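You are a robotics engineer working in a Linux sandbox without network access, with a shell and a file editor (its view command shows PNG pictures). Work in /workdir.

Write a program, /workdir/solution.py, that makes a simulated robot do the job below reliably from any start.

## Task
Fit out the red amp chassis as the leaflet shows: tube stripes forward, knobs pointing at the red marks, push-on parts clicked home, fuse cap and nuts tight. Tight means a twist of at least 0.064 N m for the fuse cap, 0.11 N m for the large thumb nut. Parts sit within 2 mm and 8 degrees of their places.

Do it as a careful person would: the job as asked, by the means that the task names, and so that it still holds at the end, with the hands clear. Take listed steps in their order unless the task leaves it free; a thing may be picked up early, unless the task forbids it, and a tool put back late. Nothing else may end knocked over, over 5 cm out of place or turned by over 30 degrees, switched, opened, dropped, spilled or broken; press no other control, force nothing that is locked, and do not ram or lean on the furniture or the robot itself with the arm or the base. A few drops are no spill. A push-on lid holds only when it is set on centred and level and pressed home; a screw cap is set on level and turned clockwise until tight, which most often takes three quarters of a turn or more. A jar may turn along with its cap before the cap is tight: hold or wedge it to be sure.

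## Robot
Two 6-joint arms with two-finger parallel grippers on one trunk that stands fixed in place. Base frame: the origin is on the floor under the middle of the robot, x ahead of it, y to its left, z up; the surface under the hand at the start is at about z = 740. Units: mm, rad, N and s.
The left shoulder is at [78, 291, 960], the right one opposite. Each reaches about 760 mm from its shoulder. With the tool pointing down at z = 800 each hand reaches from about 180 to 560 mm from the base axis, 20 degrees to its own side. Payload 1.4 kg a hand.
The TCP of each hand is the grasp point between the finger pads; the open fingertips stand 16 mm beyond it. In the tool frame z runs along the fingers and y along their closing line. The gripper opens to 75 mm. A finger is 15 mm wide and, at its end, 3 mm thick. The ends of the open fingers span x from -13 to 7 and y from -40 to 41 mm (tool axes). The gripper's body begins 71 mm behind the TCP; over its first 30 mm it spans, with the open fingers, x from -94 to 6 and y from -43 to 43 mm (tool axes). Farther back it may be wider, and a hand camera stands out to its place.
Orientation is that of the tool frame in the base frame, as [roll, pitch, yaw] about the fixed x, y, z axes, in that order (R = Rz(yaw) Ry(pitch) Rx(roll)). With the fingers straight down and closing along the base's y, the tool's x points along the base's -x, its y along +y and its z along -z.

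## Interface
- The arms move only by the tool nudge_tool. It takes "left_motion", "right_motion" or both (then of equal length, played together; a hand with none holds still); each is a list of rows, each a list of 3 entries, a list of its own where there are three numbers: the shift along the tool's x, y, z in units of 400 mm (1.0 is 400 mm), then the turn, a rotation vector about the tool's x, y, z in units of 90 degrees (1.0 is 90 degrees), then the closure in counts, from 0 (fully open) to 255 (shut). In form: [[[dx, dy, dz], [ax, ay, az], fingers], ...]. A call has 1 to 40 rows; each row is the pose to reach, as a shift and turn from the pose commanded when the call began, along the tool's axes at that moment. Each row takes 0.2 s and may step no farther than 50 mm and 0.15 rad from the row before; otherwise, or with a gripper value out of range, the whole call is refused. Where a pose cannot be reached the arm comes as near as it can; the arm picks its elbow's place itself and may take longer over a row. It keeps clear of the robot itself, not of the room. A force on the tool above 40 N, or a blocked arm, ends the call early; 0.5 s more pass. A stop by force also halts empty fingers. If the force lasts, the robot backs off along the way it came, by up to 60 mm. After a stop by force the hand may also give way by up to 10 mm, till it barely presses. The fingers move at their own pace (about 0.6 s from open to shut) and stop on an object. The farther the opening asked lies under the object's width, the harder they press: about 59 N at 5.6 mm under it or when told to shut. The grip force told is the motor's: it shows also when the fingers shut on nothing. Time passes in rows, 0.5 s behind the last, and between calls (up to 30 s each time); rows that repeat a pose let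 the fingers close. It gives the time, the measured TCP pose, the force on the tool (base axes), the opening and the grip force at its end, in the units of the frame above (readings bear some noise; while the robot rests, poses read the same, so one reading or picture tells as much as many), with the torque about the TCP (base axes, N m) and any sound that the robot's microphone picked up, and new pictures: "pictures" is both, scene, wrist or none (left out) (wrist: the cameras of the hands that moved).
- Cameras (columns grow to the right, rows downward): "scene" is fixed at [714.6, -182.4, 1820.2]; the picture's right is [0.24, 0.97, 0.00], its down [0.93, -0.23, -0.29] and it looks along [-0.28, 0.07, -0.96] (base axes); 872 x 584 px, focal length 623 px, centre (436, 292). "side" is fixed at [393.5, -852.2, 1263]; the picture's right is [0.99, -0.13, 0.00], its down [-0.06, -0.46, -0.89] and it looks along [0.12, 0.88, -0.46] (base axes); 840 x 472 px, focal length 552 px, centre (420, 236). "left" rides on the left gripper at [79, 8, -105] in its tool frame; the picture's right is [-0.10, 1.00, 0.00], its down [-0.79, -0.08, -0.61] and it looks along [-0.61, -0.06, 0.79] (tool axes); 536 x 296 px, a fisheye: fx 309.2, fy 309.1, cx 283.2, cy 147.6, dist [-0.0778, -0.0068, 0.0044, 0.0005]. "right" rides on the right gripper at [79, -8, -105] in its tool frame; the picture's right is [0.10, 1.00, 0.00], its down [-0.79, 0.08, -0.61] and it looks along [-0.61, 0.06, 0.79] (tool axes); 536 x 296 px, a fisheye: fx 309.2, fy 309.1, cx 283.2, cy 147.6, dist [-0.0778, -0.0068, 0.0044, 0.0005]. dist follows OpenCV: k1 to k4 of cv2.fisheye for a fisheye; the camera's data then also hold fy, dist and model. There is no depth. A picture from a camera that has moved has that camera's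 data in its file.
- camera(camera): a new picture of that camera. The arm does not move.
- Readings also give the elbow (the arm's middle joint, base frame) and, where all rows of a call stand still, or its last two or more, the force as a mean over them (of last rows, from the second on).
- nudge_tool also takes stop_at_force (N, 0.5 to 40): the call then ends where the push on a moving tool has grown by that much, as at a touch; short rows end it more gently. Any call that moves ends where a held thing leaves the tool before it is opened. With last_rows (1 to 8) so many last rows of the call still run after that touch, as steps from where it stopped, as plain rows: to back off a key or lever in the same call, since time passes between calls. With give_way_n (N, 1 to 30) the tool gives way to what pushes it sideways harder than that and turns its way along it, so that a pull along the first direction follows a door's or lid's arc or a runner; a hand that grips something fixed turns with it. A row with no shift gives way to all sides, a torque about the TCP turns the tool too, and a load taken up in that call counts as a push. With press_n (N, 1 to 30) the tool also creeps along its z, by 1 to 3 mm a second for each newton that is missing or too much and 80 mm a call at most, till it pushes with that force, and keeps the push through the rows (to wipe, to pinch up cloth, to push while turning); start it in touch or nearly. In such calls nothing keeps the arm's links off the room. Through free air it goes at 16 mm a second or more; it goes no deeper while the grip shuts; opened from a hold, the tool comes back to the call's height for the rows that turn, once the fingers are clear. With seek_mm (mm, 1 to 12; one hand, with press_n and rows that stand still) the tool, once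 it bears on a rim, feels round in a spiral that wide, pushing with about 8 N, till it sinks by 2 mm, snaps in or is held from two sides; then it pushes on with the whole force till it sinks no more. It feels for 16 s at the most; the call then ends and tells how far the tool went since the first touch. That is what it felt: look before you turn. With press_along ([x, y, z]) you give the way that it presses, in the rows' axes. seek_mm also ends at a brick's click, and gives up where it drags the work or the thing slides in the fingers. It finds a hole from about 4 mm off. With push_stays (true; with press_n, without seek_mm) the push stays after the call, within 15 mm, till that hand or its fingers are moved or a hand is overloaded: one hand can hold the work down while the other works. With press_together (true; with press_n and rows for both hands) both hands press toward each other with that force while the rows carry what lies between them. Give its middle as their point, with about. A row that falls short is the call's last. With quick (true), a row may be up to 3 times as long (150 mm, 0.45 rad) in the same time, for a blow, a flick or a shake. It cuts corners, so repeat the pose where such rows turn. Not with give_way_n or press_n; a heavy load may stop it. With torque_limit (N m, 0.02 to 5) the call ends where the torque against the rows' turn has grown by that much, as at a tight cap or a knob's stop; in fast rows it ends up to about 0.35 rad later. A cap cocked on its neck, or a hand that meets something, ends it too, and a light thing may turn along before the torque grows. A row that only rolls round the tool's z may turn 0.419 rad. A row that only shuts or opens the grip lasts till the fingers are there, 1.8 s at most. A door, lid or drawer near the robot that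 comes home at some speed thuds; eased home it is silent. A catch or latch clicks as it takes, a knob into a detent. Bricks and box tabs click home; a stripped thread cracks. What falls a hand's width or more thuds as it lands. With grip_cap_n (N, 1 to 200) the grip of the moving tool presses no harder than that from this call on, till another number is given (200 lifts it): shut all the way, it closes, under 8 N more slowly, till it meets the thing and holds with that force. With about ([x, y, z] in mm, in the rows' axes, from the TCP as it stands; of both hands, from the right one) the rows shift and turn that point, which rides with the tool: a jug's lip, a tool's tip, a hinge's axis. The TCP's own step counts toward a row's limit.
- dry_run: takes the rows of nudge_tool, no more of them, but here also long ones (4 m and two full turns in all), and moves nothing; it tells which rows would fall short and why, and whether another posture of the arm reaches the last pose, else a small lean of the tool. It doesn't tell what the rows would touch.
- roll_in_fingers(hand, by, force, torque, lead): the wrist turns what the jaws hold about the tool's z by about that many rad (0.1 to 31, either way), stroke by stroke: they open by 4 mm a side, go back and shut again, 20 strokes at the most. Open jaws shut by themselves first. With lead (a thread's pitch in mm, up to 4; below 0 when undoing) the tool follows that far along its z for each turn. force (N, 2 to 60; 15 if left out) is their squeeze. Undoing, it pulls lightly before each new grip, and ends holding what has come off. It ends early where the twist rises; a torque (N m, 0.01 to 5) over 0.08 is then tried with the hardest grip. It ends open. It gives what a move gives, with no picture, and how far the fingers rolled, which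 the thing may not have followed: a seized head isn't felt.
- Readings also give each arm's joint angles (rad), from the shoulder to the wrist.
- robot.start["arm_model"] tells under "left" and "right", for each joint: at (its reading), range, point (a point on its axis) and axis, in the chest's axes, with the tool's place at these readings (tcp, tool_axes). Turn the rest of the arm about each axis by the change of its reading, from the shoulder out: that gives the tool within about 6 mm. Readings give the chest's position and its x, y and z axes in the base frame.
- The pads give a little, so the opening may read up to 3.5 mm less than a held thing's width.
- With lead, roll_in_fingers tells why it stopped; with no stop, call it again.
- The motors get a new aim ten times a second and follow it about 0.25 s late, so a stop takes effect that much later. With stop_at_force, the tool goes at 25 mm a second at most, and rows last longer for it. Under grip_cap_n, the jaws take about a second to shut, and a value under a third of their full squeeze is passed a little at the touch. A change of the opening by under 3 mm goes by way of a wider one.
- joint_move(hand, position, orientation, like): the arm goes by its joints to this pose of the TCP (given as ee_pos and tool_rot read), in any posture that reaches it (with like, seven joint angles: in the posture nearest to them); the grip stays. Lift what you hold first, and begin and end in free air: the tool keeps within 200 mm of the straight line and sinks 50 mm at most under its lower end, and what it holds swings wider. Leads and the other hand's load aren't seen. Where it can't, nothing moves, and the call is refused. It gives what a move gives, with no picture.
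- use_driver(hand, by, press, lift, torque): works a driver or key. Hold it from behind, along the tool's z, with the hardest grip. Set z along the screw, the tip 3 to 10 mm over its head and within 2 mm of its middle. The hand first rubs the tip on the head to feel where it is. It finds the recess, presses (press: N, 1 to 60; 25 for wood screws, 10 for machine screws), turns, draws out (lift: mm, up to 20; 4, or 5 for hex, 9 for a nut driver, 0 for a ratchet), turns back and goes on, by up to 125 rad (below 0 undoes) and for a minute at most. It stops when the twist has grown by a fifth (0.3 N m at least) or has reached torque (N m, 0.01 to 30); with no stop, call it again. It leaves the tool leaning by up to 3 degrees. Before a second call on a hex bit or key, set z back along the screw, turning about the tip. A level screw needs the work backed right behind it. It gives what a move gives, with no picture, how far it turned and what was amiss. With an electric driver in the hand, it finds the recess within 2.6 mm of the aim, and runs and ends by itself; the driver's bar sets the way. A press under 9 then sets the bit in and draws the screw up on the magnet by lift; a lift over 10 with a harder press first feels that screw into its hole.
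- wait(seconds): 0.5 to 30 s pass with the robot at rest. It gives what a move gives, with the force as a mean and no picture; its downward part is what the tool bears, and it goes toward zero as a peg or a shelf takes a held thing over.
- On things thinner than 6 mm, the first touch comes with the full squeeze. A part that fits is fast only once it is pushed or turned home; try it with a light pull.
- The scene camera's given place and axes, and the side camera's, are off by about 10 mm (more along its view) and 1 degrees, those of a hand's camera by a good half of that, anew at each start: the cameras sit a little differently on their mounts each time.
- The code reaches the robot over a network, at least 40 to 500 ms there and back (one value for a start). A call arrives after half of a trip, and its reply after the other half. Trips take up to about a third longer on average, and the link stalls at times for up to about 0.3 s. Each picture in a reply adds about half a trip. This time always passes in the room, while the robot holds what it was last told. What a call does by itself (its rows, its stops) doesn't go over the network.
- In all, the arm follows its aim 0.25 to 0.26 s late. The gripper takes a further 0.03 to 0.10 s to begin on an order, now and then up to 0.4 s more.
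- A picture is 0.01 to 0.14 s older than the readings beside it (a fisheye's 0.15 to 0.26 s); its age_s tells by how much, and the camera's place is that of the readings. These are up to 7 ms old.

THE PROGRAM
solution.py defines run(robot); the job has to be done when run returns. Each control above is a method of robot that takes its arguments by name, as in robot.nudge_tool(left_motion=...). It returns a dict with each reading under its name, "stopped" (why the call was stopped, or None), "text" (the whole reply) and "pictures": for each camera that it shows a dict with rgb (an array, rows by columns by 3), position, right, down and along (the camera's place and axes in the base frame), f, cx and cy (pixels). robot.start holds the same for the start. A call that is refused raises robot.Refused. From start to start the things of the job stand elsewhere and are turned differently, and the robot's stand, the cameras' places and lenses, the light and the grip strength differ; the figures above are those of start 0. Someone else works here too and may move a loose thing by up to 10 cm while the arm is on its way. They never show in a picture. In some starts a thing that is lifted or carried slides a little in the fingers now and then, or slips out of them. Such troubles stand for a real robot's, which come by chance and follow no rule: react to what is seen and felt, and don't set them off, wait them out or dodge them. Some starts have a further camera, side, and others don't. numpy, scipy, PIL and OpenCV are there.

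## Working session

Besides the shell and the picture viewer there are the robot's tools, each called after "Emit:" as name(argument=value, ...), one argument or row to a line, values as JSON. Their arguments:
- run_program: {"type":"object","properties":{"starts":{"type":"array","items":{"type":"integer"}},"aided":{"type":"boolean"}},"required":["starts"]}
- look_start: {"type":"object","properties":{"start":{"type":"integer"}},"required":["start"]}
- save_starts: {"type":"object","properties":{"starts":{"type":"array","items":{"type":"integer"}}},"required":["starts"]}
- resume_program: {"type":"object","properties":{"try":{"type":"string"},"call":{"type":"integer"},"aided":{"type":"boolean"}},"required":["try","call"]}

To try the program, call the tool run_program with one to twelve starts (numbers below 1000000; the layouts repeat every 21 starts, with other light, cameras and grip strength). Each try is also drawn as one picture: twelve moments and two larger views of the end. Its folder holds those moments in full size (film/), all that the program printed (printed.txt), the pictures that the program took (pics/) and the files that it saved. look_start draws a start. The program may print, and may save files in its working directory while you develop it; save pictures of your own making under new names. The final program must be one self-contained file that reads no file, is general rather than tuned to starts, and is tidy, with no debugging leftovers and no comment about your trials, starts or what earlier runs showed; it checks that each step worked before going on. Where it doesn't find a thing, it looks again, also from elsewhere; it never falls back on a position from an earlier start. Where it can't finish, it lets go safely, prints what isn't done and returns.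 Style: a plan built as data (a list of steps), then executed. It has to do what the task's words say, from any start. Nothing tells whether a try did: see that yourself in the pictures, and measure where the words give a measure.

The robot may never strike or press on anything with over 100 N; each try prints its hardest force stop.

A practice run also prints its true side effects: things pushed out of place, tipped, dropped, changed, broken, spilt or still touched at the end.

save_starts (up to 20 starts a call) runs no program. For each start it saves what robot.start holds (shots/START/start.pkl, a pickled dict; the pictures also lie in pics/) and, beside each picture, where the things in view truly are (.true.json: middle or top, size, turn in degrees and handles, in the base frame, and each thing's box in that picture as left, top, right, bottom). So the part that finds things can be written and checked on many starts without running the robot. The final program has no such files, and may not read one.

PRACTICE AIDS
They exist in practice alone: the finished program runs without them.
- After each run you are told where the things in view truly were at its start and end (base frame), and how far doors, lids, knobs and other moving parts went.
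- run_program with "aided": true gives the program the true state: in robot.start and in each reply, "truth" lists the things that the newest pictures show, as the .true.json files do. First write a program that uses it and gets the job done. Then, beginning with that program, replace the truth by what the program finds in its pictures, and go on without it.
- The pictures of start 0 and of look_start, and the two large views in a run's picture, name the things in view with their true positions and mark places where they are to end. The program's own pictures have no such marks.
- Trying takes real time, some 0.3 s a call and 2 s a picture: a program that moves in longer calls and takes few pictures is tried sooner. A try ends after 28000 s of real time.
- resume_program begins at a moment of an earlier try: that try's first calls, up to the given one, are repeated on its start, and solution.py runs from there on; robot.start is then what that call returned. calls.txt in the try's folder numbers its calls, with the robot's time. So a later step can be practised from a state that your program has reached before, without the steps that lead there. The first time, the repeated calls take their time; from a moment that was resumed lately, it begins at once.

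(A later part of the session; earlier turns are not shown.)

```bash
cd /workdir && cat src/p9*.py
```

```text
# ---------------------------------------------------------------- handling and fitting

PATIENCE = 1500          # seconds for one step


def spiral(radius):
    """Sideways moves that wind outwards and end in the middle."""
    part = np.r_[np.linspace(0, 1, 30), .5, 0]
    return turn(Z, part * 7.5 * np.pi) @ shift(radius * part) @ turn(Z, -part * 7.5 * np.pi)


class Fitter(Lookout):
    """Takes the parts and fits them."""

    def seat(self, step):
        return self.world.chassis.pose @ shift(*step.place)

    def goal(self, step, part):
        """The part's seat or, while its marks are unknown, a stand on which they should face the robot."""
        if part.known:
            return Goal(self.seat(step), step.hover, bool(step.twist))
        arm = min(self.arms, key=lambda arm: length(arm.root()[:3, 3] - part.middle))
        spot = self.planner.free_spot([arm], part)
        return Goal(spot @ turn(Z, np.arctan2(*(spot - arm.root())[1::-1, 3])))

    def fit(self, step):
        """Do one step of the plan, through as many grips and tries as it takes."""
        part, pictures, holder, tries, begun = None, [], None, 0, self.clock
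        for _ in range(25):
            if self.clock > begun + PATIENCE:
                break
            try:
                if not holder:
                    if not (part in self.world.parts and self.over_seat(step, part.pose)):
                        part = self.find(step.kind, part, pictures)
                    pictures, move = [], self.planner.plan_pick(part, self.goal(step, part))
                    holder, tries = move.arm, 2 * (move.target is None)
                    self.pick(part, move, step.hover if self.over_seat(step, part.pose) else 30)
                move = self.planner.plan_carry(holder, self.goal(step, part), tries < 2)
                if move.final and part.known:
                    tries += 1
                    self.hover(holder, move.target, step.hover)
                    self.insert(holder, step, move.target, 3.5 + 1.5 * tries)
                    step.fasten(self, holder, step, move.target)
                    return self.check(holder, step, part)
                self.hover(holder, move.target, 20)
                pictures, holder = [self.set_down(holder, move.target)], None
            except Trouble as trouble:
                print(f"{step.name}: {trouble}")
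                holder = self.recover(holder, step)
        raise Lost(f"the {step.name} does not go on")

    @property
    def clock(self):
        return max(arm.reading["time_s"] for arm in self.arms)

    def over_seat(self, step, pose):
        """Whether a part at this pose would rest on its seat."""
        off = (pose - self.seat(step))[:3, 3]
        return length(off[:2]) < 6 and -8 < off[Z] < step.rims[0][0] + 2

    def recover(self, arm, step):
        """Get clear after some trouble. Gives the arm if it still holds its part."""
        if not (arm and arm.part):
            return None
        part, pose = arm.part, arm.pose() @ arm.held
        if self.holds(arm):
            height = (pose - self.seat(step))[Z, 3]
            self.rise(arm, step.hover - height if height > -15 else 20)
            return arm
        part.pose, arm.part = pose, None
        if not self.over_seat(step, pose):
            self.world.parts.remove(part)
        self.let_go(arm, part)
        return None

    # -- taking and putting down

    @staticmethod
    def holds(arm):
        return arm.opening > min(.55 * arm.width, arm.width - 4.5)

    def pick(self, part, move, lift):
        arm, kind = move.arm, part.shape
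        self.go(arm, self.planner.standoff(arm, part.pose @ move.grasp, move.width + move.room), move.width + move.room + 1)
        picture, others = self.look(arm), [other for other in self.world.parts if other is not part]
        cov = resting_spread(part, 1.5, 1.2, .7)
        pose, score = best_near([Scan(picture, self.world, others, part.middle)], kind, part.pose, cov)
        if score < .15 * kind.least and not part.missed:
            part.missed.append(np.eye(4))
            raise Trouble("it is no longer where it was")
        part.pose = pose
        refine(part, [picture], self.world, cov)
        hand, arm.width = part.pose @ move.grasp, move.width
        arm.slide(hand)
        arm.settle(hand, .8, gently=True)
        arm.shut(kind.squeeze)
        if self.holds(arm) and arm.opening < move.width + 3:
            arm.part, arm.held, arm.taken = part, squared(kind, inverse(arm.pose()) @ part.pose), part.pose
            arm.width = min(move.width, arm.opening + 2)
            part.doubt(2 if upright(part.pose) else 6)
            self.rise(arm, lift)
            if (arm.pose_at(arm.aim) - arm.pose())[Z, 3] < 12:
                return
            arm.relax()
            arm.part = None
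        part.missed.append(hand)
        self.let_go(arm, part)
        raise Trouble("it did not come up in the fingers")

    def hover(self, arm, target, height):
        """Bring the held part over a target, and look where the hand has got to."""
        self.go(arm, shift(z=height) @ target @ inverse(arm.held))
        if not self.holds(arm):
            raise Trouble("it has slipped out of the fingers")
        self.look(arm)

    def set_down(self, arm, target):
        """Stand or lay the held part on the bench. Gives a picture of it there."""
        part, hand = arm.part, target @ inverse(arm.held)
        arm.slide(shift(z=7) @ hand)
        arm.settle(shift(z=6) @ hand, 1)
        arm.slide(shift(z=-4) @ hand, speed=3)
        self.release(arm)
        part.pose, part.missed = put_down(part.shape, shift(*(part.pose - target)[:2, 3]) @ target), []
        part.doubt(2 if upright(target) else 10)
        return self.look(arm)

    def release(self, arm):
        arm.relax()
        part, arm.part.pose, arm.part = arm.part, arm.pose() @ arm.held, None
        self.let_go(arm, part)

    def let_go(self, arm, part):
        opening = self.planner.widest(arm, part, max(arm.width, arm.opening))
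        arm.open_to(opening)
        arm.slide(self.planner.standoff(arm, arm.pose(), opening))

    # -- fitting

    def height(self, arm, step):
        """How far the held part's underside still is over its seat."""
        hull = step.kind.hull
        return carry(arm.pose() @ arm.held, hull[hull[:, Z] == 0])[:, Z].max() - step.place[Z]

    def insert(self, arm, step, target, radius):
        """Lower the held part into its place, feeling round for the way in at each rim."""
        hand, arm.clicked = target @ inverse(arm.held), False
        for rim, inside in step.rims:
            arm.slide(shift(z=rim + 5) @ hand)
            arm.settle(shift(z=rim + 3.5) @ hand)
            arm.slide(shift(z=rim - 5) @ hand, speed=3)
            for wider in (0, 1.5, -1.5):
                arm.send(arm.solve(spiral(radius + wider) @ shift(z=rim - 5) @ hand))
                arm.slide(shift(z=max(rim - 12, -3)) @ hand, speed=3)
                if arm.clicked or self.height(arm, step) < inside:
                    break
            else:
                if step.kind.hole and rim > step.kind.middle[Z]:
                    arm.part.odds = arm.part.odds - (3, 0)
                raise Trouble("it does not find its way in")

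    def play(self, arm):
        """How far the hand gets when it is pushed 5 mm each way."""
        middle, places = arm.pose_at(arm.aim), []
        for x, y in (5, 0), (-5, 0), (0, 5), (0, -5):
            arm.send(arm.solve(shift(np.array([.5, 1, 1]) * x, np.array([.5, 1, 1]) * y) @ middle))
            places.append(arm.pose()[:2, 3])
        arm.send(arm.solve(middle) + SHAKE_DECAY[3:, None] * SHAKE)
        return max(length(places[0] - places[1]), length(places[2] - places[3]))

    def push_home(self, arm, point, forces=(4, 8, 14, 20, 25)):
        """Press ever harder till something clicks."""
        for force in forces:
            arm.press([arm.aim] * 2, point, force)
            if arm.clicked:
                break
        arm.send(arm.aim)
        return arm.clicked

    def click(self, arm, step, target):
        if not self.push_home(arm, target[:3, 3]):
            arm.part.doubt(25)
            raise Trouble("it does not click home")
        self.release(arm)

    def click_from_above(self, arm, step, target):
        """For a part that the fingers may not take all the way: if need be, let go and press on its top."""
        self.push_home(arm, target[:3, 3], (4, 8))
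        self.release(arm)
        tips = hand_balls(0, 0)[:, :3]
        hand = framed(arm.pose()[:3, :3], (0, 0, 0))
        lowest = carry(hand, tips[tips[:, Z] > 15])
        tip = np.average(lowest, 0, np.exp(-lowest[:, Z]))
        hand = shift(*target[:3, 3] - tip + (0, 0, step.kind.height)) @ hand
        if not arm.clicked:
            arm.shut(20)
            arm.slide(shift(z=20) @ hand, shift(z=8) @ hand)
            arm.settle(shift(z=7) @ hand)
            arm.slide(shift(z=-3) @ hand, speed=2)
            self.push_home(arm, target[:3, 3])
            arm.slide(shift(z=30) @ hand)
        if not arm.clicked:
            raise Trouble("it does not click home")

    def leave(self, arm, step, target):
        """For a part that only rests in its place."""
        self.release(arm)

    def screw(self, arm, step, target):
        """Turn the part clockwise, stroke by stroke, with so light a grip that the fingers slip once it is tight."""
        kind, grasp, height = step.kind, inverse(arm.held), self.height(arm, step)
        angles = np.arange(-40, 41) * 5 * DEG
        costs = self.planner.pose_costs(arm, target @ turn(Z, angles) @ grasp, arm.width, arm.part, 8)
        free = costs < costs[37:41].min() + 4
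        first = angles[40 + np.cumprod(free[41:]).sum()]
        last = angles[40 - max(np.cumprod(free[39::-1]).sum(), 4)]
        first, angle = min(first, last + 170 * DEG), 0
        last = max(last, first - 170 * DEG)
        squeeze, twists = step.twist / (.72 * kind.radius / 1000), []

        def sweep(start, end):
            return arm.solve(shift(z=height) @ target @ turn(Z, np.linspace(start, end, int(abs(end - start) / .125) + 2)) @ grasp)

        for _ in range(int(11 * 2 * np.pi / (first - last))):
            arm.shut(squeeze)
            rows = sweep(angle, last)
            arm.press([*rows, rows[-1], rows[-1]], target[:3, 3], 3)
            twists.append(arm.reading[arm.hand + "_wrist_torque"][Z])
            excess = np.array(twists[-2:]) - np.median(twists[:5])
            if len(twists) > 4 and excess.min() > 1.25 * step.twist:
                return self.release(arm)
            if len(twists) > 4 and excess.min() > .5 * step.twist:
                squeeze = min(squeeze * 1.2, 35)
            height, angle = max(height - .8 * (angle - last) / (2 * np.pi), 0), first
            arm.open_to(arm.width + 8)
            arm.send(np.vstack([sweep(last, first), sweep(first, first)[0] + SHAKE_DECAY[3:, None] * SHAKE]))
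        arm.shut(squeeze)
        raise Trouble("it does not get tight")

    def check(self, arm, step, part):
        """Look whether the part sits in its place and faces the right way."""
        kind, seat, world = step.kind, self.seat(step), self.world
        if kind.keyed:
            part.pose, part.odds, pictures = seat, np.zeros(len(part.odds)), [self.look(arm)]
            part.odds[np.r_[-4:5] % len(part.odds)] = 1.5
            cov = recast(spread((.4, .2, .4), (1, 1, 2.5)) + spread((2.5, 0, 0) if kind is GUARD else (0, 0, 8 * (kind is KNOB)), 0),
                         shift(*kind.middle))
            for count in (2, 3, 4):
                pictures.append(self.look_closely(arm, part, pictures))
                others = [other for other in world.parts if other is not part]
                scans = [Scan(picture, world, others, part.middle) for picture in pictures]
                part.pose, score = best_near(scans, kind, part.pose, cov)
                refine(part, pictures[-1 - (count == 2):], world, cov)
                off = inverse(seat) @ part.pose
                turned = abs(wrapped(heading(off) * 2) / 2 if kind is GUARD else heading(off))
                seated = carry(off, kind.hull[kind.hull[:, Z] == 0])[:, Z].max() < 4.5
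                if part.within(5) > .8 and turned < 5 * DEG and seated:
                    break
            if not (part.known and turned < 7 * DEG and seated):
                raise Trouble("it does not sit as the leaflet shows")
        part.pose, part.fitted = seat, True

    def finish(self):
        """Put down whatever is held and take the hands away."""
        for arm in self.arms:
            if arm.part and self.holds(arm):
                target = self.planner.plan_carry(arm, Goal(self.planner.free_spot([arm], arm.part)), False).target
                self.go(arm, shift(z=20) @ target @ inverse(arm.held))
                self.set_down(arm, target)
        self.park()


# ---------------------------------------------------------------- the plan

@dataclass
class Step:
    name: str
    kind: Kind
    place: tuple          # of the part's origin on the chassis
    hover: float          # from how far over that place it is lowered
    rims: list            # the heights at which it has to find its way in, each with the one under which it is in
    fasten: object
    twist: float = 0      # in N m, at which it is tight


PLAN = [
    Step("first preamp tube", PREAMP, (TUBE_ROW, NOVALS[1], 810.3), 23, [(9, 5)], Fitter.click),
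    Step("second preamp tube", PREAMP, (TUBE_ROW, NOVALS[0], 810.3), 23, [(9, 5)], Fitter.click),
    Step("first shield", SHIELD, (TUBE_ROW, NOVALS[1], DECK), 74, [(55, 51), (11.7, 7.5)], Fitter.click),
    Step("second shield", SHIELD, (TUBE_ROW, NOVALS[0], DECK), 74, [(55, 51), (11.7, 7.5)], Fitter.click),
    Step("rectifier", RECTIFIER, (TUBE_ROW, OCTALS[2], 806.5), 29, [(15.5, 11.5)], Fitter.click),
    Step("first power tube", POWER, (TUBE_ROW, OCTALS[0], 806.5), 29, [(15.5, 11.5)], Fitter.click),
    Step("second power tube", POWER, (TUBE_ROW, OCTALS[1], 806.5), 29, [(15.5, 11.5)], Fitter.click),
    Step("first knob", KNOB, (PANEL_ROW, SHAFTS[2], 807), 26, [(13, 9)], Fitter.click),
    Step("second knob", KNOB, (PANEL_ROW, SHAFTS[1], 807), 26, [(13, 9)], Fitter.click),
    Step("third knob", KNOB, (PANEL_ROW, SHAFTS[0], 807), 26, [(13, 9)], Fitter.click),
    Step("fuse", FUSE, (PANEL_ROW, FUSE_HOLDER, 805), 32, [(19, 13)], Fitter.leave),
    Step("pilot jewel", JEWEL, (PANEL_ROW, LAMP, 807.5), 20, [(7, 4.3)], Fitter.click_from_above),
    Step("fuse cap", CAP, (PANEL_ROW, FUSE_HOLDER, 818), 31, [(6, 7)], Fitter.screw, .064),
    Step("guard", GUARD, (TUBE_ROW, np.mean(POSTS), 914.5), 25, [(9.5, 5.5)], Fitter.leave),
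    Step("first thumb nut", NUT, (TUBE_ROW, POSTS[0], 925.5), 21, [(7.5, 8.5)], Fitter.screw, .11),
    Step("second thumb nut", NUT, (TUBE_ROW, POSTS[1], 925.5), 21, [(7.5, 8.5)], Fitter.screw, .11),
]


def run(robot):
    fitter, left = Fitter(robot, [step.kind for step in PLAN]), list(PLAN)
    try:
        fitter.begin()
        while left:
            fitter.fit(left[0])
            print("fitted:", left.pop(0).name)
    except (Lost, Trouble, robot.Refused) as reason:
        print(f"Stopped: {reason}. Not done: {', '.join(step.name for step in left)}.")
    try:
        fitter.finish()
    except (Trouble, robot.Refused) as reason:
        print(f"Could not clear the hands: {reason}.")
```

```bash
cd /workdir && cat src/p5*.py src/p6*.py
```

```text
# ---------------------------------------------------------------- the arms

SHAKE = np.array([1, 1, -1.3, 1.5, 2, 3]) * DEG
SHAKE_DECAY = np.array([.6, -.5, .4, -.3, .23, -.16, .1, -.06, 0])
JOINT_PLAY = np.array([.15, .06, .08, .15, .2, .3]) * DEG
ARM_ERRORS = np.r_[np.array([1.5, .8, .8, 2.5, 2.5, 3]) * DEG, 30, 30, 2.5]
STAND_LEAN = turn(Y, -.84 * DEG)
OPEN = 75


def finger_edges(opening):
    samples = []
    for side in (1, -1):
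        corners = np.array([(6, 23.2, -49.4), (6, 7.3, -11), (6, 2.55, 16), (6, 0, 16), (-6.9, 0, 16), (-38, 0, -28)])
        corners = (corners + (0, opening / 2 + .33, 0)) * (1, side, 1)
        for first, inward, step in ((0, (0, -side, 0), 4), (1, (0, -side, 0), 3.4), (2, (0, 0, -1), .9),
                                    (3, (0, side, 0), 4), (4, (1, 0, 0), 4)):
            samples.append(straight(corners[first], corners[first + 1], inward, "finger", "behind", step))
    return np.vstack(samples)


class Arm:
    """One arm. Its joint angles are the true ones: the readings plus offsets that the pictures show."""

    def __init__(self, robot, hand, world):
        self.robot, self.hand, self.world, self.side = robot, hand, world, SIDE[hand]
        self.reading = robot.start
        self.command = self.read_pose()
        self.closure = round(255 * (1 - min(self.opening, OPEN) / OPEN))
        self.errors, self.errors_cov = np.zeros(15), np.diag(np.r_[ARM_ERRORS, np.zeros(6)] ** 2)
        self.finger_mount, self.mount_cov, self.mount_found = CAMERA[hand], spread(.4, 5), False
        self.sightings = []
        self.local = np.eye(4)
        self.bias = np.zeros(6)
        self.aim = self.joints()
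        self.part = self.held = self.width = self.taken = None
        self.clicked = False

    # -- where it is

    def read_pose(self):
        axes = Rotation.from_euler("xyz", self.reading[self.hand + "_tool_rot"]).as_matrix()
        return framed(axes, self.reading[self.hand + "_ee_pos"] - SHOULDER[self.hand])

    @property
    def opening(self):
        return self.reading[self.hand + "_opening"]

    @property
    def mount(self):
        return self.finger_mount @ twist(self.errors[9:])

    def root(self, errors=None):
        return self.world.base @ shift(*SHOULDER[self.hand] + (self.errors if errors is None else errors)[6:9]) @ STAND_LEAN

    def offsets(self, q):
        return self.errors[:6] + sag(q)

    def joints(self, read_pose=None):
        read = backward(self.read_pose() if read_pose is None else read_pose)
        return read + self.offsets(read)

    def pose_at(self, q):
        return self.local @ self.root() @ forward(q)

    def pose(self):
        return self.pose_at(self.joints())

    def solve(self, poses):
        return backward(inverse(self.local @ self.root()) @ poses)

    def leeway(self, q):
        return np.minimum(leeway(q), leeway(q - self.errors[:6]))

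    # -- its camera

    def picture(self):
        """A new picture, with the camera where the joints put it and the fingers masked."""
        now = self.read_pose()
        for _ in range(3):
            picture = Picture(self.robot.camera(camera=self.hand)["pictures"][self.hand])
            before, now = now, shift(*-SHOULDER[self.hand]) @ picture.told @ inverse(CAMERA[self.hand])
            if length((now - before)[:3, 3]) < 1.2:
                break
        picture.joints = backward(now) + sag(backward(now))
        pose = self.camera_at(picture.joints, self.errors)
        slopes = np.transpose([untwist(inverse(pose) @ self.camera_at(picture.joints, self.errors + step))
                               for step in np.eye(15) * 1e-5]) * 1e5
        picture.play = slopes[:, :6] * JOINT_PLAY ** 2 @ slopes[:, :6].T + spread(.06, .4)
        picture.assume(pose, picture.play + 2 * slopes @ self.errors_cov @ slopes.T)
        self.cover_fingers(picture)
        return picture

    def camera_at(self, q, errors):
        return self.root(errors) @ forward(q + errors[:6]) @ self.finger_mount @ twist(errors[9:])

    def cover_fingers(self, picture):
        half = self.opening / 2
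        pieces = [[(x, y, -71) for x in (-94, 8) for y in np.linspace(-45, 45, 7)] + [(8, y, -101) for y in (-45, 0, 45)]]
        for side in (1, -1):
            for corners in (PAD[[0, 1, 2, 6]], PAD[2:]):
                rim = np.linspace(corners, np.roll(corners, -1, 0), 6).reshape(-1, 2)
                pieces.append([(x, side * (half + y), z) for x, z in rim for y in (0, finger_thickness(z))])
        for piece in pieces:
            pixels = picture.project(carry(inverse(self.mount), piece))
            cv2.fillConvexPoly(picture.covered, cv2.convexHull(np.round(pixels).astype(np.int32)), 1)
        picture.covered = cv2.dilate(picture.covered, np.ones((7, 7), np.uint8))

    def find_mount(self):
        """Find how the camera sits on the hand from the outline of the open fingers."""
        picture = Picture(self.robot.camera(camera=self.hand)["pictures"][self.hand])
        fingers = Body(Fixture(finger_edges(self.opening), []), np.eye(4), spread(1e-3, 1e-2))
        picture.assume(CAMERA[self.hand], spread(.4, 6))
        steps = np.arange(-15, 15.1, 1.5)
        mounts = CAMERA[self.hand] @ shift(*grid(steps, steps, np.arange(-21, 22, 3)).T)
        picture.pose = mounts[picture.agreement(fingers.shape.samples, inverse(mounts)).argmax()]
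        [(count, good)] = adjust(picture, [fingers])
        self.mount_found = good > .3 * count
        if self.mount_found:
            self.finger_mount, self.mount_cov = picture.pose, picture.cov + spread(.05, .3)
        return self.mount_found

    def learn(self, picture):
        """Refit the arm's errors with one more picture whose camera pose has been measured."""
        pose, information = picture.evidence()
        weight = np.linalg.inv(np.linalg.cholesky(np.linalg.inv(information) + picture.play))
        self.sightings.append((picture.joints, pose, weight))
        joints, poses, weights = (np.array(column) for column in zip(*self.sightings))
        mount_weight = np.linalg.inv(np.linalg.cholesky(self.mount_cov))

        def misses(errors):
            seen = weights @ untwist(inverse(self.camera_at(joints, errors)) @ poses)[..., None]
            return np.r_[seen.ravel(), errors[:9] / ARM_ERRORS, mount_weight @ errors[9:]]

        fit = least_squares(misses, self.errors, loss="soft_l1", f_scale=2, x_scale="jac")
        self.aim = self.aim + (fit.x - self.errors)[:6]
        self.errors, self.errors_cov = fit.x, np.linalg.inv(fit.jac.T @ fit.jac)

    def anchor(self, picture):
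        """Until the next long move, take the hand to be where this picture shows it."""
        self.local = picture.pose @ inverse(self.camera_at(picture.joints, self.errors))

    # -- moving it

    def take(self, reply):
        self.reading = reply
        self.clicked |= bool(re.search(r"heard:.*(snap|click)", reply["text"]))
        if reply["stopped"]:
            self.command, self.bias = self.read_pose(), np.zeros(6)
            self.aim = self.joints()
            raise Trouble(reply["stopped"])

    def send(self, rows, push=0, **options):
        """Go through rows of joint angles, 0.2 s each; push is added to them to press with."""
        rows = np.reshape(rows, (-1, 6))
        poses = [self.command]
        for pose in forward(rows + push + self.bias - self.offsets(rows)):
            step = untwist(inverse(poses[-1]) @ pose)
            count = int(max(length(step[:3]) / .14, length(step[3:]) / 48)) + 1
            poses += list(poses[-1] @ twist(np.linspace(0, step, count + 1)[1:-1])) + [pose]
        for first in range(1, len(poses), 40):
            batch = np.array(poses[first:first + 40])
            motion = [[(step[3:] / 400).tolist(), (step[:3] / (90 * DEG)).tolist(), self.closure]
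                      for step in untwist(inverse(self.command) @ batch)]
            self.command, self.aim = batch[-1], rows[-1]
            self.take(self.robot.nudge_tool(**{self.hand + "_motion": motion}, pictures="none", **options))

    def synchronise(self):
        """Make the commanded pose a known one."""
        position, angles = self.reading[self.hand + "_ee_pos"], self.reading[self.hand + "_tool_rot"]
        self.command = self.read_pose()
        try:
            self.take(self.robot.joint_move(hand=self.hand, position=list(position), orientation=list(angles)))
        except self.robot.Refused:
            self.send(self.aim + SHAKE_DECAY[:, None] * SHAKE)
            self.command = self.read_pose()
        self.aim = self.joints(self.command)

    def follow(self, path, speed=40):
        """Go along a dense path of joint angles, at up to speed mm a row, starting and stopping gently."""
        poses = forward(path)
        steps = untwist(inverse(poses[:-1]) @ poses[1:])
        way = np.r_[0, np.cumsum(np.maximum(length(steps[:, 3:]), 330 * length(steps[:, :3])) + 1e-6)]
        marks = np.linspace(0, way[-1], 200)
        pace = np.minimum(speed, 3 + np.sqrt(14 * np.minimum(marks, way[-1] - marks)))
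        clock = np.r_[0, np.cumsum(np.diff(marks) / pace[1:])]
        stops = np.interp(np.linspace(0, clock[-1], int(clock[-1]) + 2)[1:], clock, marks)
        self.send(np.transpose([np.interp(stops, way, angles) for angles in path.T]))

    def line(self, start, end):
        """The joint angles along a straight line of the tool."""
        step = untwist(inverse(start) @ end)
        count = int(max(length(step[3:]) / 5, length(step[:3]) / .03)) + 2
        return self.solve(start @ twist(np.linspace(0, step, count)))

    def slide(self, *poses, speed=12):
        """Move the tool in straight lines through poses."""
        poses = [self.pose_at(self.aim), *poses]
        self.follow(np.vstack([self.line(*pair) for pair in zip(poses, poses[1:])]), speed)

    def settle(self, pose, tolerance=.6, gently=False):
        """Come to rest on a pose, shaking the friction out of the joints."""
        q = self.solve(pose)
        for _ in range(3):
            self.send(q + SHAKE_DECAY[3 * gently:, None] * SHAKE)
            miss = untwist(inverse(self.pose()) @ pose)
            if length(miss[3:]) < tolerance and length(miss[:3]) < .5 * DEG:
                break
            self.bias += np.clip(.85 * (q - self.joints()), -DEG, DEG)

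    def press(self, rows, point, force):
        """Go through rows of joint angles while pressing down at a point."""
        root, rows = inverse(self.local @ self.root()), np.array(rows)
        self.send(rows, joint_torques(rows, carry(root, [point])[0], root[:3, :3] @ (0, 0, -force)) / STIFFNESS)

    def relax(self):
        """Stop pushing on whatever the hand touches."""
        self.send(self.joints())

    def open_to(self, opening):
        self.closure = int(np.clip(255 * (1 - opening / OPEN), 0, 255))
        self.send(self.aim, grip_cap_n=200)

    def shut(self, squeeze):
        self.closure = 255
        self.send([self.aim] * 3, grip_cap_n=squeeze)
# ---------------------------------------------------------------- grasps, regrasps and paths

SPINS = np.arange(24) * 15 * DEG
ROLLED = (np.arange(24)[:, None] + np.arange(24)) % 24
NEVER = 1e3
REGRASP_COST, TOO_HARD = 6, 50
FINGER_ROOM, TIGHT_ROOM = 11, 6


def on_pad(points):
    """How far inside a finger's face points of the tool's frame lie."""
    return np.array([cv2.pointPolygonTest(PAD, (float(x), float(z)), True) for x, _, z in points])


def squared(kind, held):
    """How a part lies in the hand once the pads have turned its axis into their plane and pushed it to the middle."""
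    axis = held[:3, Z]
    pivot = held[:3, 3] + axis * np.clip(((0, 0, 8) - held[:3, 3]) @ axis, 0, kind.height)
    if abs(axis[Y]) > .75:
        return shift(y=-carry(held, [kind.middle])[0, Y]) @ held
    swing = np.cross(axis, unit(axis * (1, 0, 1)))
    return shift(y=-pivot[Y]) @ about(shift(*pivot), twist(np.r_[unit(swing) * np.arcsin(length(swing)), 0, 0, 0])) @ held


class Grasps:
    """The ways to hold a kind of part: poses[spin, hold] is the tool in the part's frame."""

    def __init__(self, kind):
        holds, costs, widths, pitches = [], [], [], []
        for band, width, spins in kind.grips:
            levels = np.arange(0, kind.height + .1, 1.)
            in_band = (levels >= band[0]) & (levels <= band[1])
            wider = (np.interp(levels, kind.levels, kind.radii) > width / 2 + .4) & ~in_band
            heights = {max(band[1] - 12, np.mean(band)), min(band[0] + 12, np.mean(band))}
            steepest = 180 if 180 in kind.tilts else 130
            for pitch, height, depth, aside in grid(np.arange(-steepest, steepest + 1, 10) * DEG, sorted(heights), kind.depths, kind.asides):
                corner = 4 * np.sin(2 * pitch) * (depth > 9 and kind.height < 22)
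                hold = pointing((aside, 0, height), 0, pitch) @ shift(1.5 + max(8 - depth, 0) / 4 - corner, 0, -depth)
                axis = carry(inverse(hold), np.outer(levels, (0, 0, 1)) + (aside, 0, 0))
                inside = on_pad(axis)
                touch = (inside[in_band] > 1.5).sum()
                wanted = min(band[1] - band[0], 22)
                if touch < min(6, wanted) or (inside[wider] > -2.5).any() or axis[:, Z].min() < kind.radius - 64:
                    continue
                cost = 2 * max(1 - touch / wanted, 0) + (max(depth - 4, 0) / 8) ** 2 + abs(aside) / 50
                holds.append(hold), widths.append(width), pitches.append(pitch)
                costs.append([cost if spins is None or round(spin / DEG) in spins else NEVER for spin in SPINS])
        self.poses = turn(Z, SPINS)[:, None] @ np.array(holds)
        self.cost, self.widths, self.pitches = np.transpose(costs), np.array(widths), np.array(pitches)


@dataclass(eq=False)
class Goal:
    """Where a part is to go, from how high it must be lowered, and whether it is to be screwed on there."""
    pose: np.ndarray
    lift: float = 25
    screwed: bool = False

    def rate(self, costs, poses):
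        """From the costs of the hand's poses at each spin, those of arriving with them."""
        pitch = np.arccos(np.clip(-poses[..., Z, Z], -1, 1)) / DEG
        strokes = np.cumprod([np.roll(costs, k, 0) < costs.min(0) + 4 for k in range(1, 13)], 0).sum(0)
        turning = np.where(strokes > 2, 30 / np.maximum(strokes, 1), NEVER) * self.screwed
        return costs + turning + 1.5 * (pitch / 45) ** 2 + (np.maximum(pitch - 42, 0) / 6) ** 2


@dataclass(eq=False)
class Move:
    """A grasp and where it takes the part: to its goal, or to a rest at which to take a new grip."""
    cost: float
    arm: Arm
    grasp: np.ndarray
    width: float
    target: np.ndarray
    final: bool
    room: float = FINGER_ROOM


class Planner:
    def __init__(self, world, arms):
        self.world, self.arms = world, arms
        self.grasps = {}

    def grasps_of(self, kind):
        if kind not in self.grasps:
            self.grasps[kind] = Grasps(kind)
        return self.grasps[kind]

    def pose_costs(self, arm, poses, width, part, lift=25, room=FINGER_ROOM):
        """How awkward each tool pose is, for the joints and for the room round the hand. Lying parts may be nudged."""
        world, balls = self.world, hand_balls(width, width + room)
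        slack = np.minimum(arm.leeway(arm.solve(poses)), arm.leeway(arm.solve(shift(z=lift) @ poses)))
        costs = np.where((slack > .015) & (poses[:, Z, Z] < -.25), 3 * np.maximum(1 - slack / .2, 0) ** 2 + 6 * np.maximum(1 - slack / .08, 0), NEVER)
        lying = [other for other in world.parts if other is not part and not upright(other.pose)]
        for solids, wanted, hardness in [(Solids([world.floor]), 2.5, 12), (world.solids([world.floor, part, *lying]), 7, 12)] + \
                [(Solids([other]), 4, 1.5) for other in lying]:
            left = np.flatnonzero(costs < NEVER)
            gap = solids.clearance(poses[left], balls, wanted)
            costs[left] += np.where(gap > -7, 5 * (1 - np.maximum(gap, 0) / wanted) ** 2 - hardness * np.minimum(gap, 0), NEVER)
        return costs

    def rest_costs(self, arm, part, rest, lift=25, spins=slice(None)):
        """The cost of every grasp of a part at a pose."""
        grasps = self.grasps_of(part.shape)
        costs = np.full(grasps.cost.shape, NEVER)
        for width in set(grasps.widths):
            chosen = np.zeros(costs.shape, bool)
            chosen[spins] = grasps.widths == width
            costs[chosen] = self.pose_costs(arm, rest @ grasps.poses[chosen], width, part, lift)
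        return costs

    def free_spot(self, arms, part):
        """An open, level place within easy reach of these arms."""
        if part.shape is GUARD:
            return put_down(GUARD, shift(*GUARD.holders[0][0]))
        places = grid(np.arange(-190, 120, 15), np.arange(-465, 466, 15), [BOARD + 6])
        edge = np.abs((np.abs(places[:, :2] - (-50, 0)) - (160, 360)).max(1))
        solids = self.world.solids([self.world.floor, part])
        room = np.minimum(solids.distance(places), solids.distance(places + (0, 0, 60)))
        strain = np.max([np.abs(length(places[:, :2] - arm.root()[:2, 3]) - 350) for arm in arms], 0)
        need = part.shape.height / 2 + 20
        merit = np.minimum(room, 90) - strain / 5 - 3 * np.maximum(need - edge, 0) - (NEVER if part.shape is FUSE else 25) * ~on_board(places)
        place = places[merit.argmax()]
        return shift(*place[:2], floor_under(place))

    def rests(self, arms, part):
        """The poses in which a part may be put down, each with its extra cost."""
        kind, spot = part.shape, self.free_spot(arms, part)
        tilts = kind.tilts if 180 in kind.tilts else kind.tilts[:2]
        return [(put_down(kind, spot @ turn(Z, angle) @ turn(Y, tilt * DEG) @ shift(*-kind.middle)), min(tilt, 2))
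                for tilt in tilts for angle in (SPINS[::2] if tilt % 180 else [0])]

    def choices(self, arms, part, goal, regrasps):
        """Where the part may be taken next: the poses, what the rest of the way costs, and per arm the cost of each grasp there."""
        grasps, turns = self.grasps_of(part.shape), ROLLED[:1] if part.shape.keyed else ROLLED
        tables = np.array([goal.rate(self.rest_costs(arm, part, goal.pose, goal.lift), grasps.poses)[turns] for arm in arms])
        targets, onward = goal.pose @ turn(Z, SPINS[:len(turns)]), np.zeros(len(turns))
        if regrasps:
            rests = self.rests(arms, part)
            targets = np.concatenate([targets] + [put_down(part.shape, rest @ turn(Z, SPINS)) for rest, _ in rests])
            tables = np.concatenate([tables] + [[self.rest_costs(arm, part, rest, spins=slice(None, None, 1 if abs(rest[Z, Z]) > .99 else 12))[ROLLED]
                                                 for arm in arms] for rest, _ in rests], 1)
            extras = np.repeat([REGRASP_COST + extra for _, extra in rests], len(SPINS))
            onward = np.r_[onward, np.full(len(extras), NEVER)]
            for _ in range(regrasps):
                holding = (tables + onward[:, None, None]).min(1, keepdims=True) + grasps.cost
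                onward[len(turns):] = extras + (tables[:, len(turns):] + holding).min((0, 2, 3))
        return targets, onward, tables, len(turns)

    def effort(self, part):
        """How hard it is to take a part and to stand it up."""
        costs = min((self.rest_costs(arm, part, part.pose) + self.grasps_of(part.shape).cost).min() for arm in self.arms)
        return min(costs, 20) + 3 * (not upright(part.pose)) + 10 * part.shape.least / part.score

    def plan_pick(self, part, goal):
        """The grasp that begins the cheapest way to the goal."""
        grasps, moves = self.grasps_of(part.shape), []
        here = {arm: self.rest_costs(arm, part, part.pose) + grasps.cost + part.shunned(grasps.poses) for arm in self.arms}
        able = [arm for arm in self.arms if here[arm].min() < TOO_HARD]
        for arms, regrasps in [([arm], regrasps) for regrasps in (0, 3) for arm in able] + [(self.arms, 3)] * bool(able):
            if regrasps and min(move.cost for move in moves) < min(here[arm].min() for arm in arms) + REGRASP_COST * len(arms) ** 2 + 4:
                continue
            targets, onward, tables, finals = self.choices(arms, part, goal, regrasps)
            costs = tables + onward[:, None, None] + np.array([here[arm] for arm in arms])[:, None]
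            arm, way, spin, hold = np.unravel_index(costs.argmin(), costs.shape)
            moves.append(Move(costs.min(), arms[arm], grasps.poses[spin, hold], grasps.widths[hold], targets[way], way < finals))
        best = min(moves, key=lambda move: move.cost, default=None)
        easiest = min(costs.min() for costs in here.values())
        if easiest > REGRASP_COST and part.shape is not GUARD:
            fetch = self.plan_fetch(min(self.arms, key=lambda arm: length(arm.root()[:3, 3] - part.middle)), part)
            fetch.cost += REGRASP_COST
            best = fetch if fetch.cost < min(easiest, TOO_HARD) else best
        if not best or best.cost >= NEVER:
            raise Blocked(f"no way to take the {part.shape.name}")
        return best

    def rough_grasps(self, arm, part, settings):
        """The grasps, widths and costs for rows of yaw, pitch, roll (in degrees), height on the part and depth."""
        kind, (yaw, pitch, roll, height, depth) = part.shape, settings.T
        axes = inverse(part.pose) @ pointing(part.pose[:3, 3], yaw * DEG, pitch * DEG) @ turn(X, roll * DEG)
        grasps, skew = shift(z=height) @ axes @ shift(z=-depth), np.abs(np.arcsin(np.clip(axes[:, Z, Y], -1, 1)))
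        costs, widths = np.full(len(grasps), NEVER), np.zeros(len(grasps))
        usable = ((skew < 32 * DEG) | (kind.height < 30)) & (arm.leeway(arm.solve(part.pose @ grasps)) > .015)
        x, y, z = np.moveaxis(np.float32(carry(inverse(grasps[usable]), kind.hull)), -1, 0)
        between = np.abs(y) * ((x < 7) & (z < 17) & (x > -8 + .7 * (z - 16)))
        widths[usable] = 2 * np.ceil(between.max(1))
        bulge = widths[usable] - 2 * (between * ((np.abs(x + 1) < 8) & (np.abs(z - depth[usable, None]) < 8))).max(1)
        costs[usable] = np.minimum(bulge, 8) + NEVER * (z.min(1) < -60)
        costs += 6 * np.sin(2 * skew) ** 2 + ((depth - 5) / 3.5) ** 2 + np.abs(height - kind.height / 2) / 15 + part.shunned(grasps)
        for width in set(widths[costs < NEVER]):
            chosen = (widths == width) & (costs < NEVER)
            costs[chosen] += self.pose_costs(arm, part.pose @ grasps[chosen], width, part, 15, TIGHT_ROOM)
        return grasps, widths, costs

    def plan_fetch(self, arm, part):
        """A rough grasp, perhaps askew and with little room, to get a part out of a corner."""
        kind, rng = part.shape, np.random.default_rng(0)
        bands = np.array([band for band, _, _ in kind.grips])
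        low, high = (19, kind.height - 12) if kind.height > 50 else (bands.min() + 2, bands.max() - 2)
        limits = np.array([(-360, -55, -60, low, 5), (360, 60, 60, high, 13)])
        settings = rng.uniform(*limits, (12000, 5))
        for scatter in (1, .7, .4, 0):
            grasps, widths, costs = self.rough_grasps(arm, part, settings)
            order = np.argsort(costs)[:25]
            nearby = settings[order] + scatter * rng.normal(size=(40, 25, 5)) * (9, 5, 5, kind.height / 15, 1.5)
            settings = np.vstack([settings[order], np.clip(nearby.reshape(-1, 5), *limits)])
        return Move(costs.min(), arm, grasps[order[0]], widths[order[0]], None, False, TIGHT_ROOM)

    def plan_carry(self, arm, goal, straight=True):
        """Where best to take the held part; unless straight, not yet to its goal."""
        part, grasp, rng = arm.part, inverse(arm.held), np.random.default_rng(0)
        swings = turn(Z, rng.uniform(-np.pi, np.pi, 900) * (part.shape is not GUARD))
        if part.shape.extent < 35:
            swings = swings @ twist(rng.normal(size=(900, 6)) * (.6, .6, 0, 0, 0, 0))
        attitude = framed(arm.taken[:3, :3], (0, 0, 0)) @ shift(*-part.shape.middle)
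        targets = put_down(part.shape, self.free_spot([arm], part) @ swings @ attitude)
        costs = self.pose_costs(arm, targets @ grasp, arm.width, part, room=TIGHT_ROOM) + TOO_HARD - 15 * targets[:, Z, Z]
        best = Move(costs.min(), arm, grasp, arm.width, targets[costs.argmin()], False)
        for arms, regrasps in ([arm], 0), ([arm], 3), (self.arms, 3):
            if best.cost > REGRASP_COST * len(arms) ** 2 + 3:
                targets, onward, _, finals = self.choices(arms, part, goal, regrasps)
                poses = targets @ grasp
                costs = goal.rate(self.pose_costs(arm, poses[:finals], arm.width, part, goal.lift), poses[:finals]) + NEVER * (not straight)
                costs = np.r_[costs, self.pose_costs(arm, poses[finals:], arm.width, part, room=TIGHT_ROOM) + onward[finals:]]
                if costs.min() < best.cost:
                    best = Move(costs.min(), arm, grasp, arm.width, targets[costs.argmin()], costs.argmin() < finals)
        if best.cost >= NEVER:
            raise Blocked(f"nowhere to put the {part.shape.name}")
        return best

    def balls(self, arm):
        balls = hand_balls(arm.opening, arm.opening)
        return np.vstack([balls, part_balls(arm.part.shape, arm.held)]) if arm.part else balls

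    def margin(self, arm, path, wanted):
        """The least share of the wanted clearance that a path has to spare; near its ends less is wanted."""
        poses = arm.pose_at(path)
        gaps = self.world.solids([arm.part]).clearance(poses, self.balls(arm), wanted + 1)
        way = np.r_[0, np.cumsum(length(np.diff(poses[:, :3, 3], axis=0)))]
        needed = np.minimum(wanted, np.minimum(gaps[0] + way / 8, gaps[-1] + (way[-1] - way) / 8) - 1)
        return ((gaps - needed) / np.maximum(needed, 5)).min()

    def route(self, arm, goal):
        """A clear path of joint angles from where the arm is."""
        def raised(q, height):
            pose = arm.pose_at(q)
            lifts = shift(z=np.linspace(0, max(height - pose[Z, 3], 0), 4)[1:])
            lowest = np.minimum(np.maximum(LOWEST + .08, [-9, -9, STRAIGHT_ELBOW + .3, -9, -9, -9]), q)
            return list(np.clip(arm.solve(lifts @ pose), lowest, np.maximum(HIGHEST - .08, q)))

        def dense(corners):
            return np.vstack([np.linspace(a, b, int(np.abs((b - a) * (45, 45, 35, 25, 20, 12)).sum()) + 2)
                              for a, b in zip(corners, corners[1:])])

        options = [[arm.aim, goal]]
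        options += [[arm.aim, *raised(arm.aim, height), *raised(goal, height)[::-1], goal]
                    for height in (830, 880, 930, 980, 1030, 1080)]
        options += [[arm.aim, *raised(arm.aim, height), np.array([arm.aim[0], .1, 1.5, 1.2, 0, arm.aim[5]]),
                     np.array([goal[0], .1, 1.5, 1.2, 0, goal[5]]), *raised(goal, height)[::-1], goal] for height in (0, 900, 1000)]
        best = -np.inf, None
        for corners in options:
            path = dense(corners)
            best = max(best, (self.margin(arm, path, 20), path), key=lambda entry: entry[0])
            if best[0] >= 0:
                break
        if best[0] < -.6:
            raise Blocked("no clear way for the arm")
        return best[1]

    def standoff(self, arm, pose, opening):
        """The best pose from which to come to a grasp in a straight line, or to which to leave it."""
        ways = unit(np.array([(0, 0, up) - (1 - up) * pose[:3, Z] for up in (.5, 1, 0)] + [-pose[:3, Z] * (1, 1, .3)]))
        distances = np.arange(10, 101, 10)
        poses = shift(*(ways[:, None] * distances[:, None]).reshape(-1, 3).T) @ pose
        gaps = self.world.solids().clearance(poses, hand_balls(opening, opening), 16).reshape(len(ways), -1)
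        strain = 100 * np.maximum(.03 - arm.leeway(arm.solve(poses)), 0).reshape(gaps.shape)
        merit = np.minimum.accumulate(np.minimum(gaps, 6) - strain, 1) + gaps / 2 - distances / 40 - NEVER * (distances < 40)
        return poses[merit.argmax()]

    def widest(self, arm, part, width):
        """How far the fingers may open to let go of a part."""
        openings = np.minimum(width + np.array([22, 15, FINGER_ROOM, TIGHT_ROOM + 1]), OPEN)
        solids = self.world.solids([part])
        gaps = np.array([solids.clearance(arm.pose()[None], hand_balls(opening, opening), 4)[0] for opening in openings])
        return openings[np.argmax(gaps > gaps[-1] - .5)]
```

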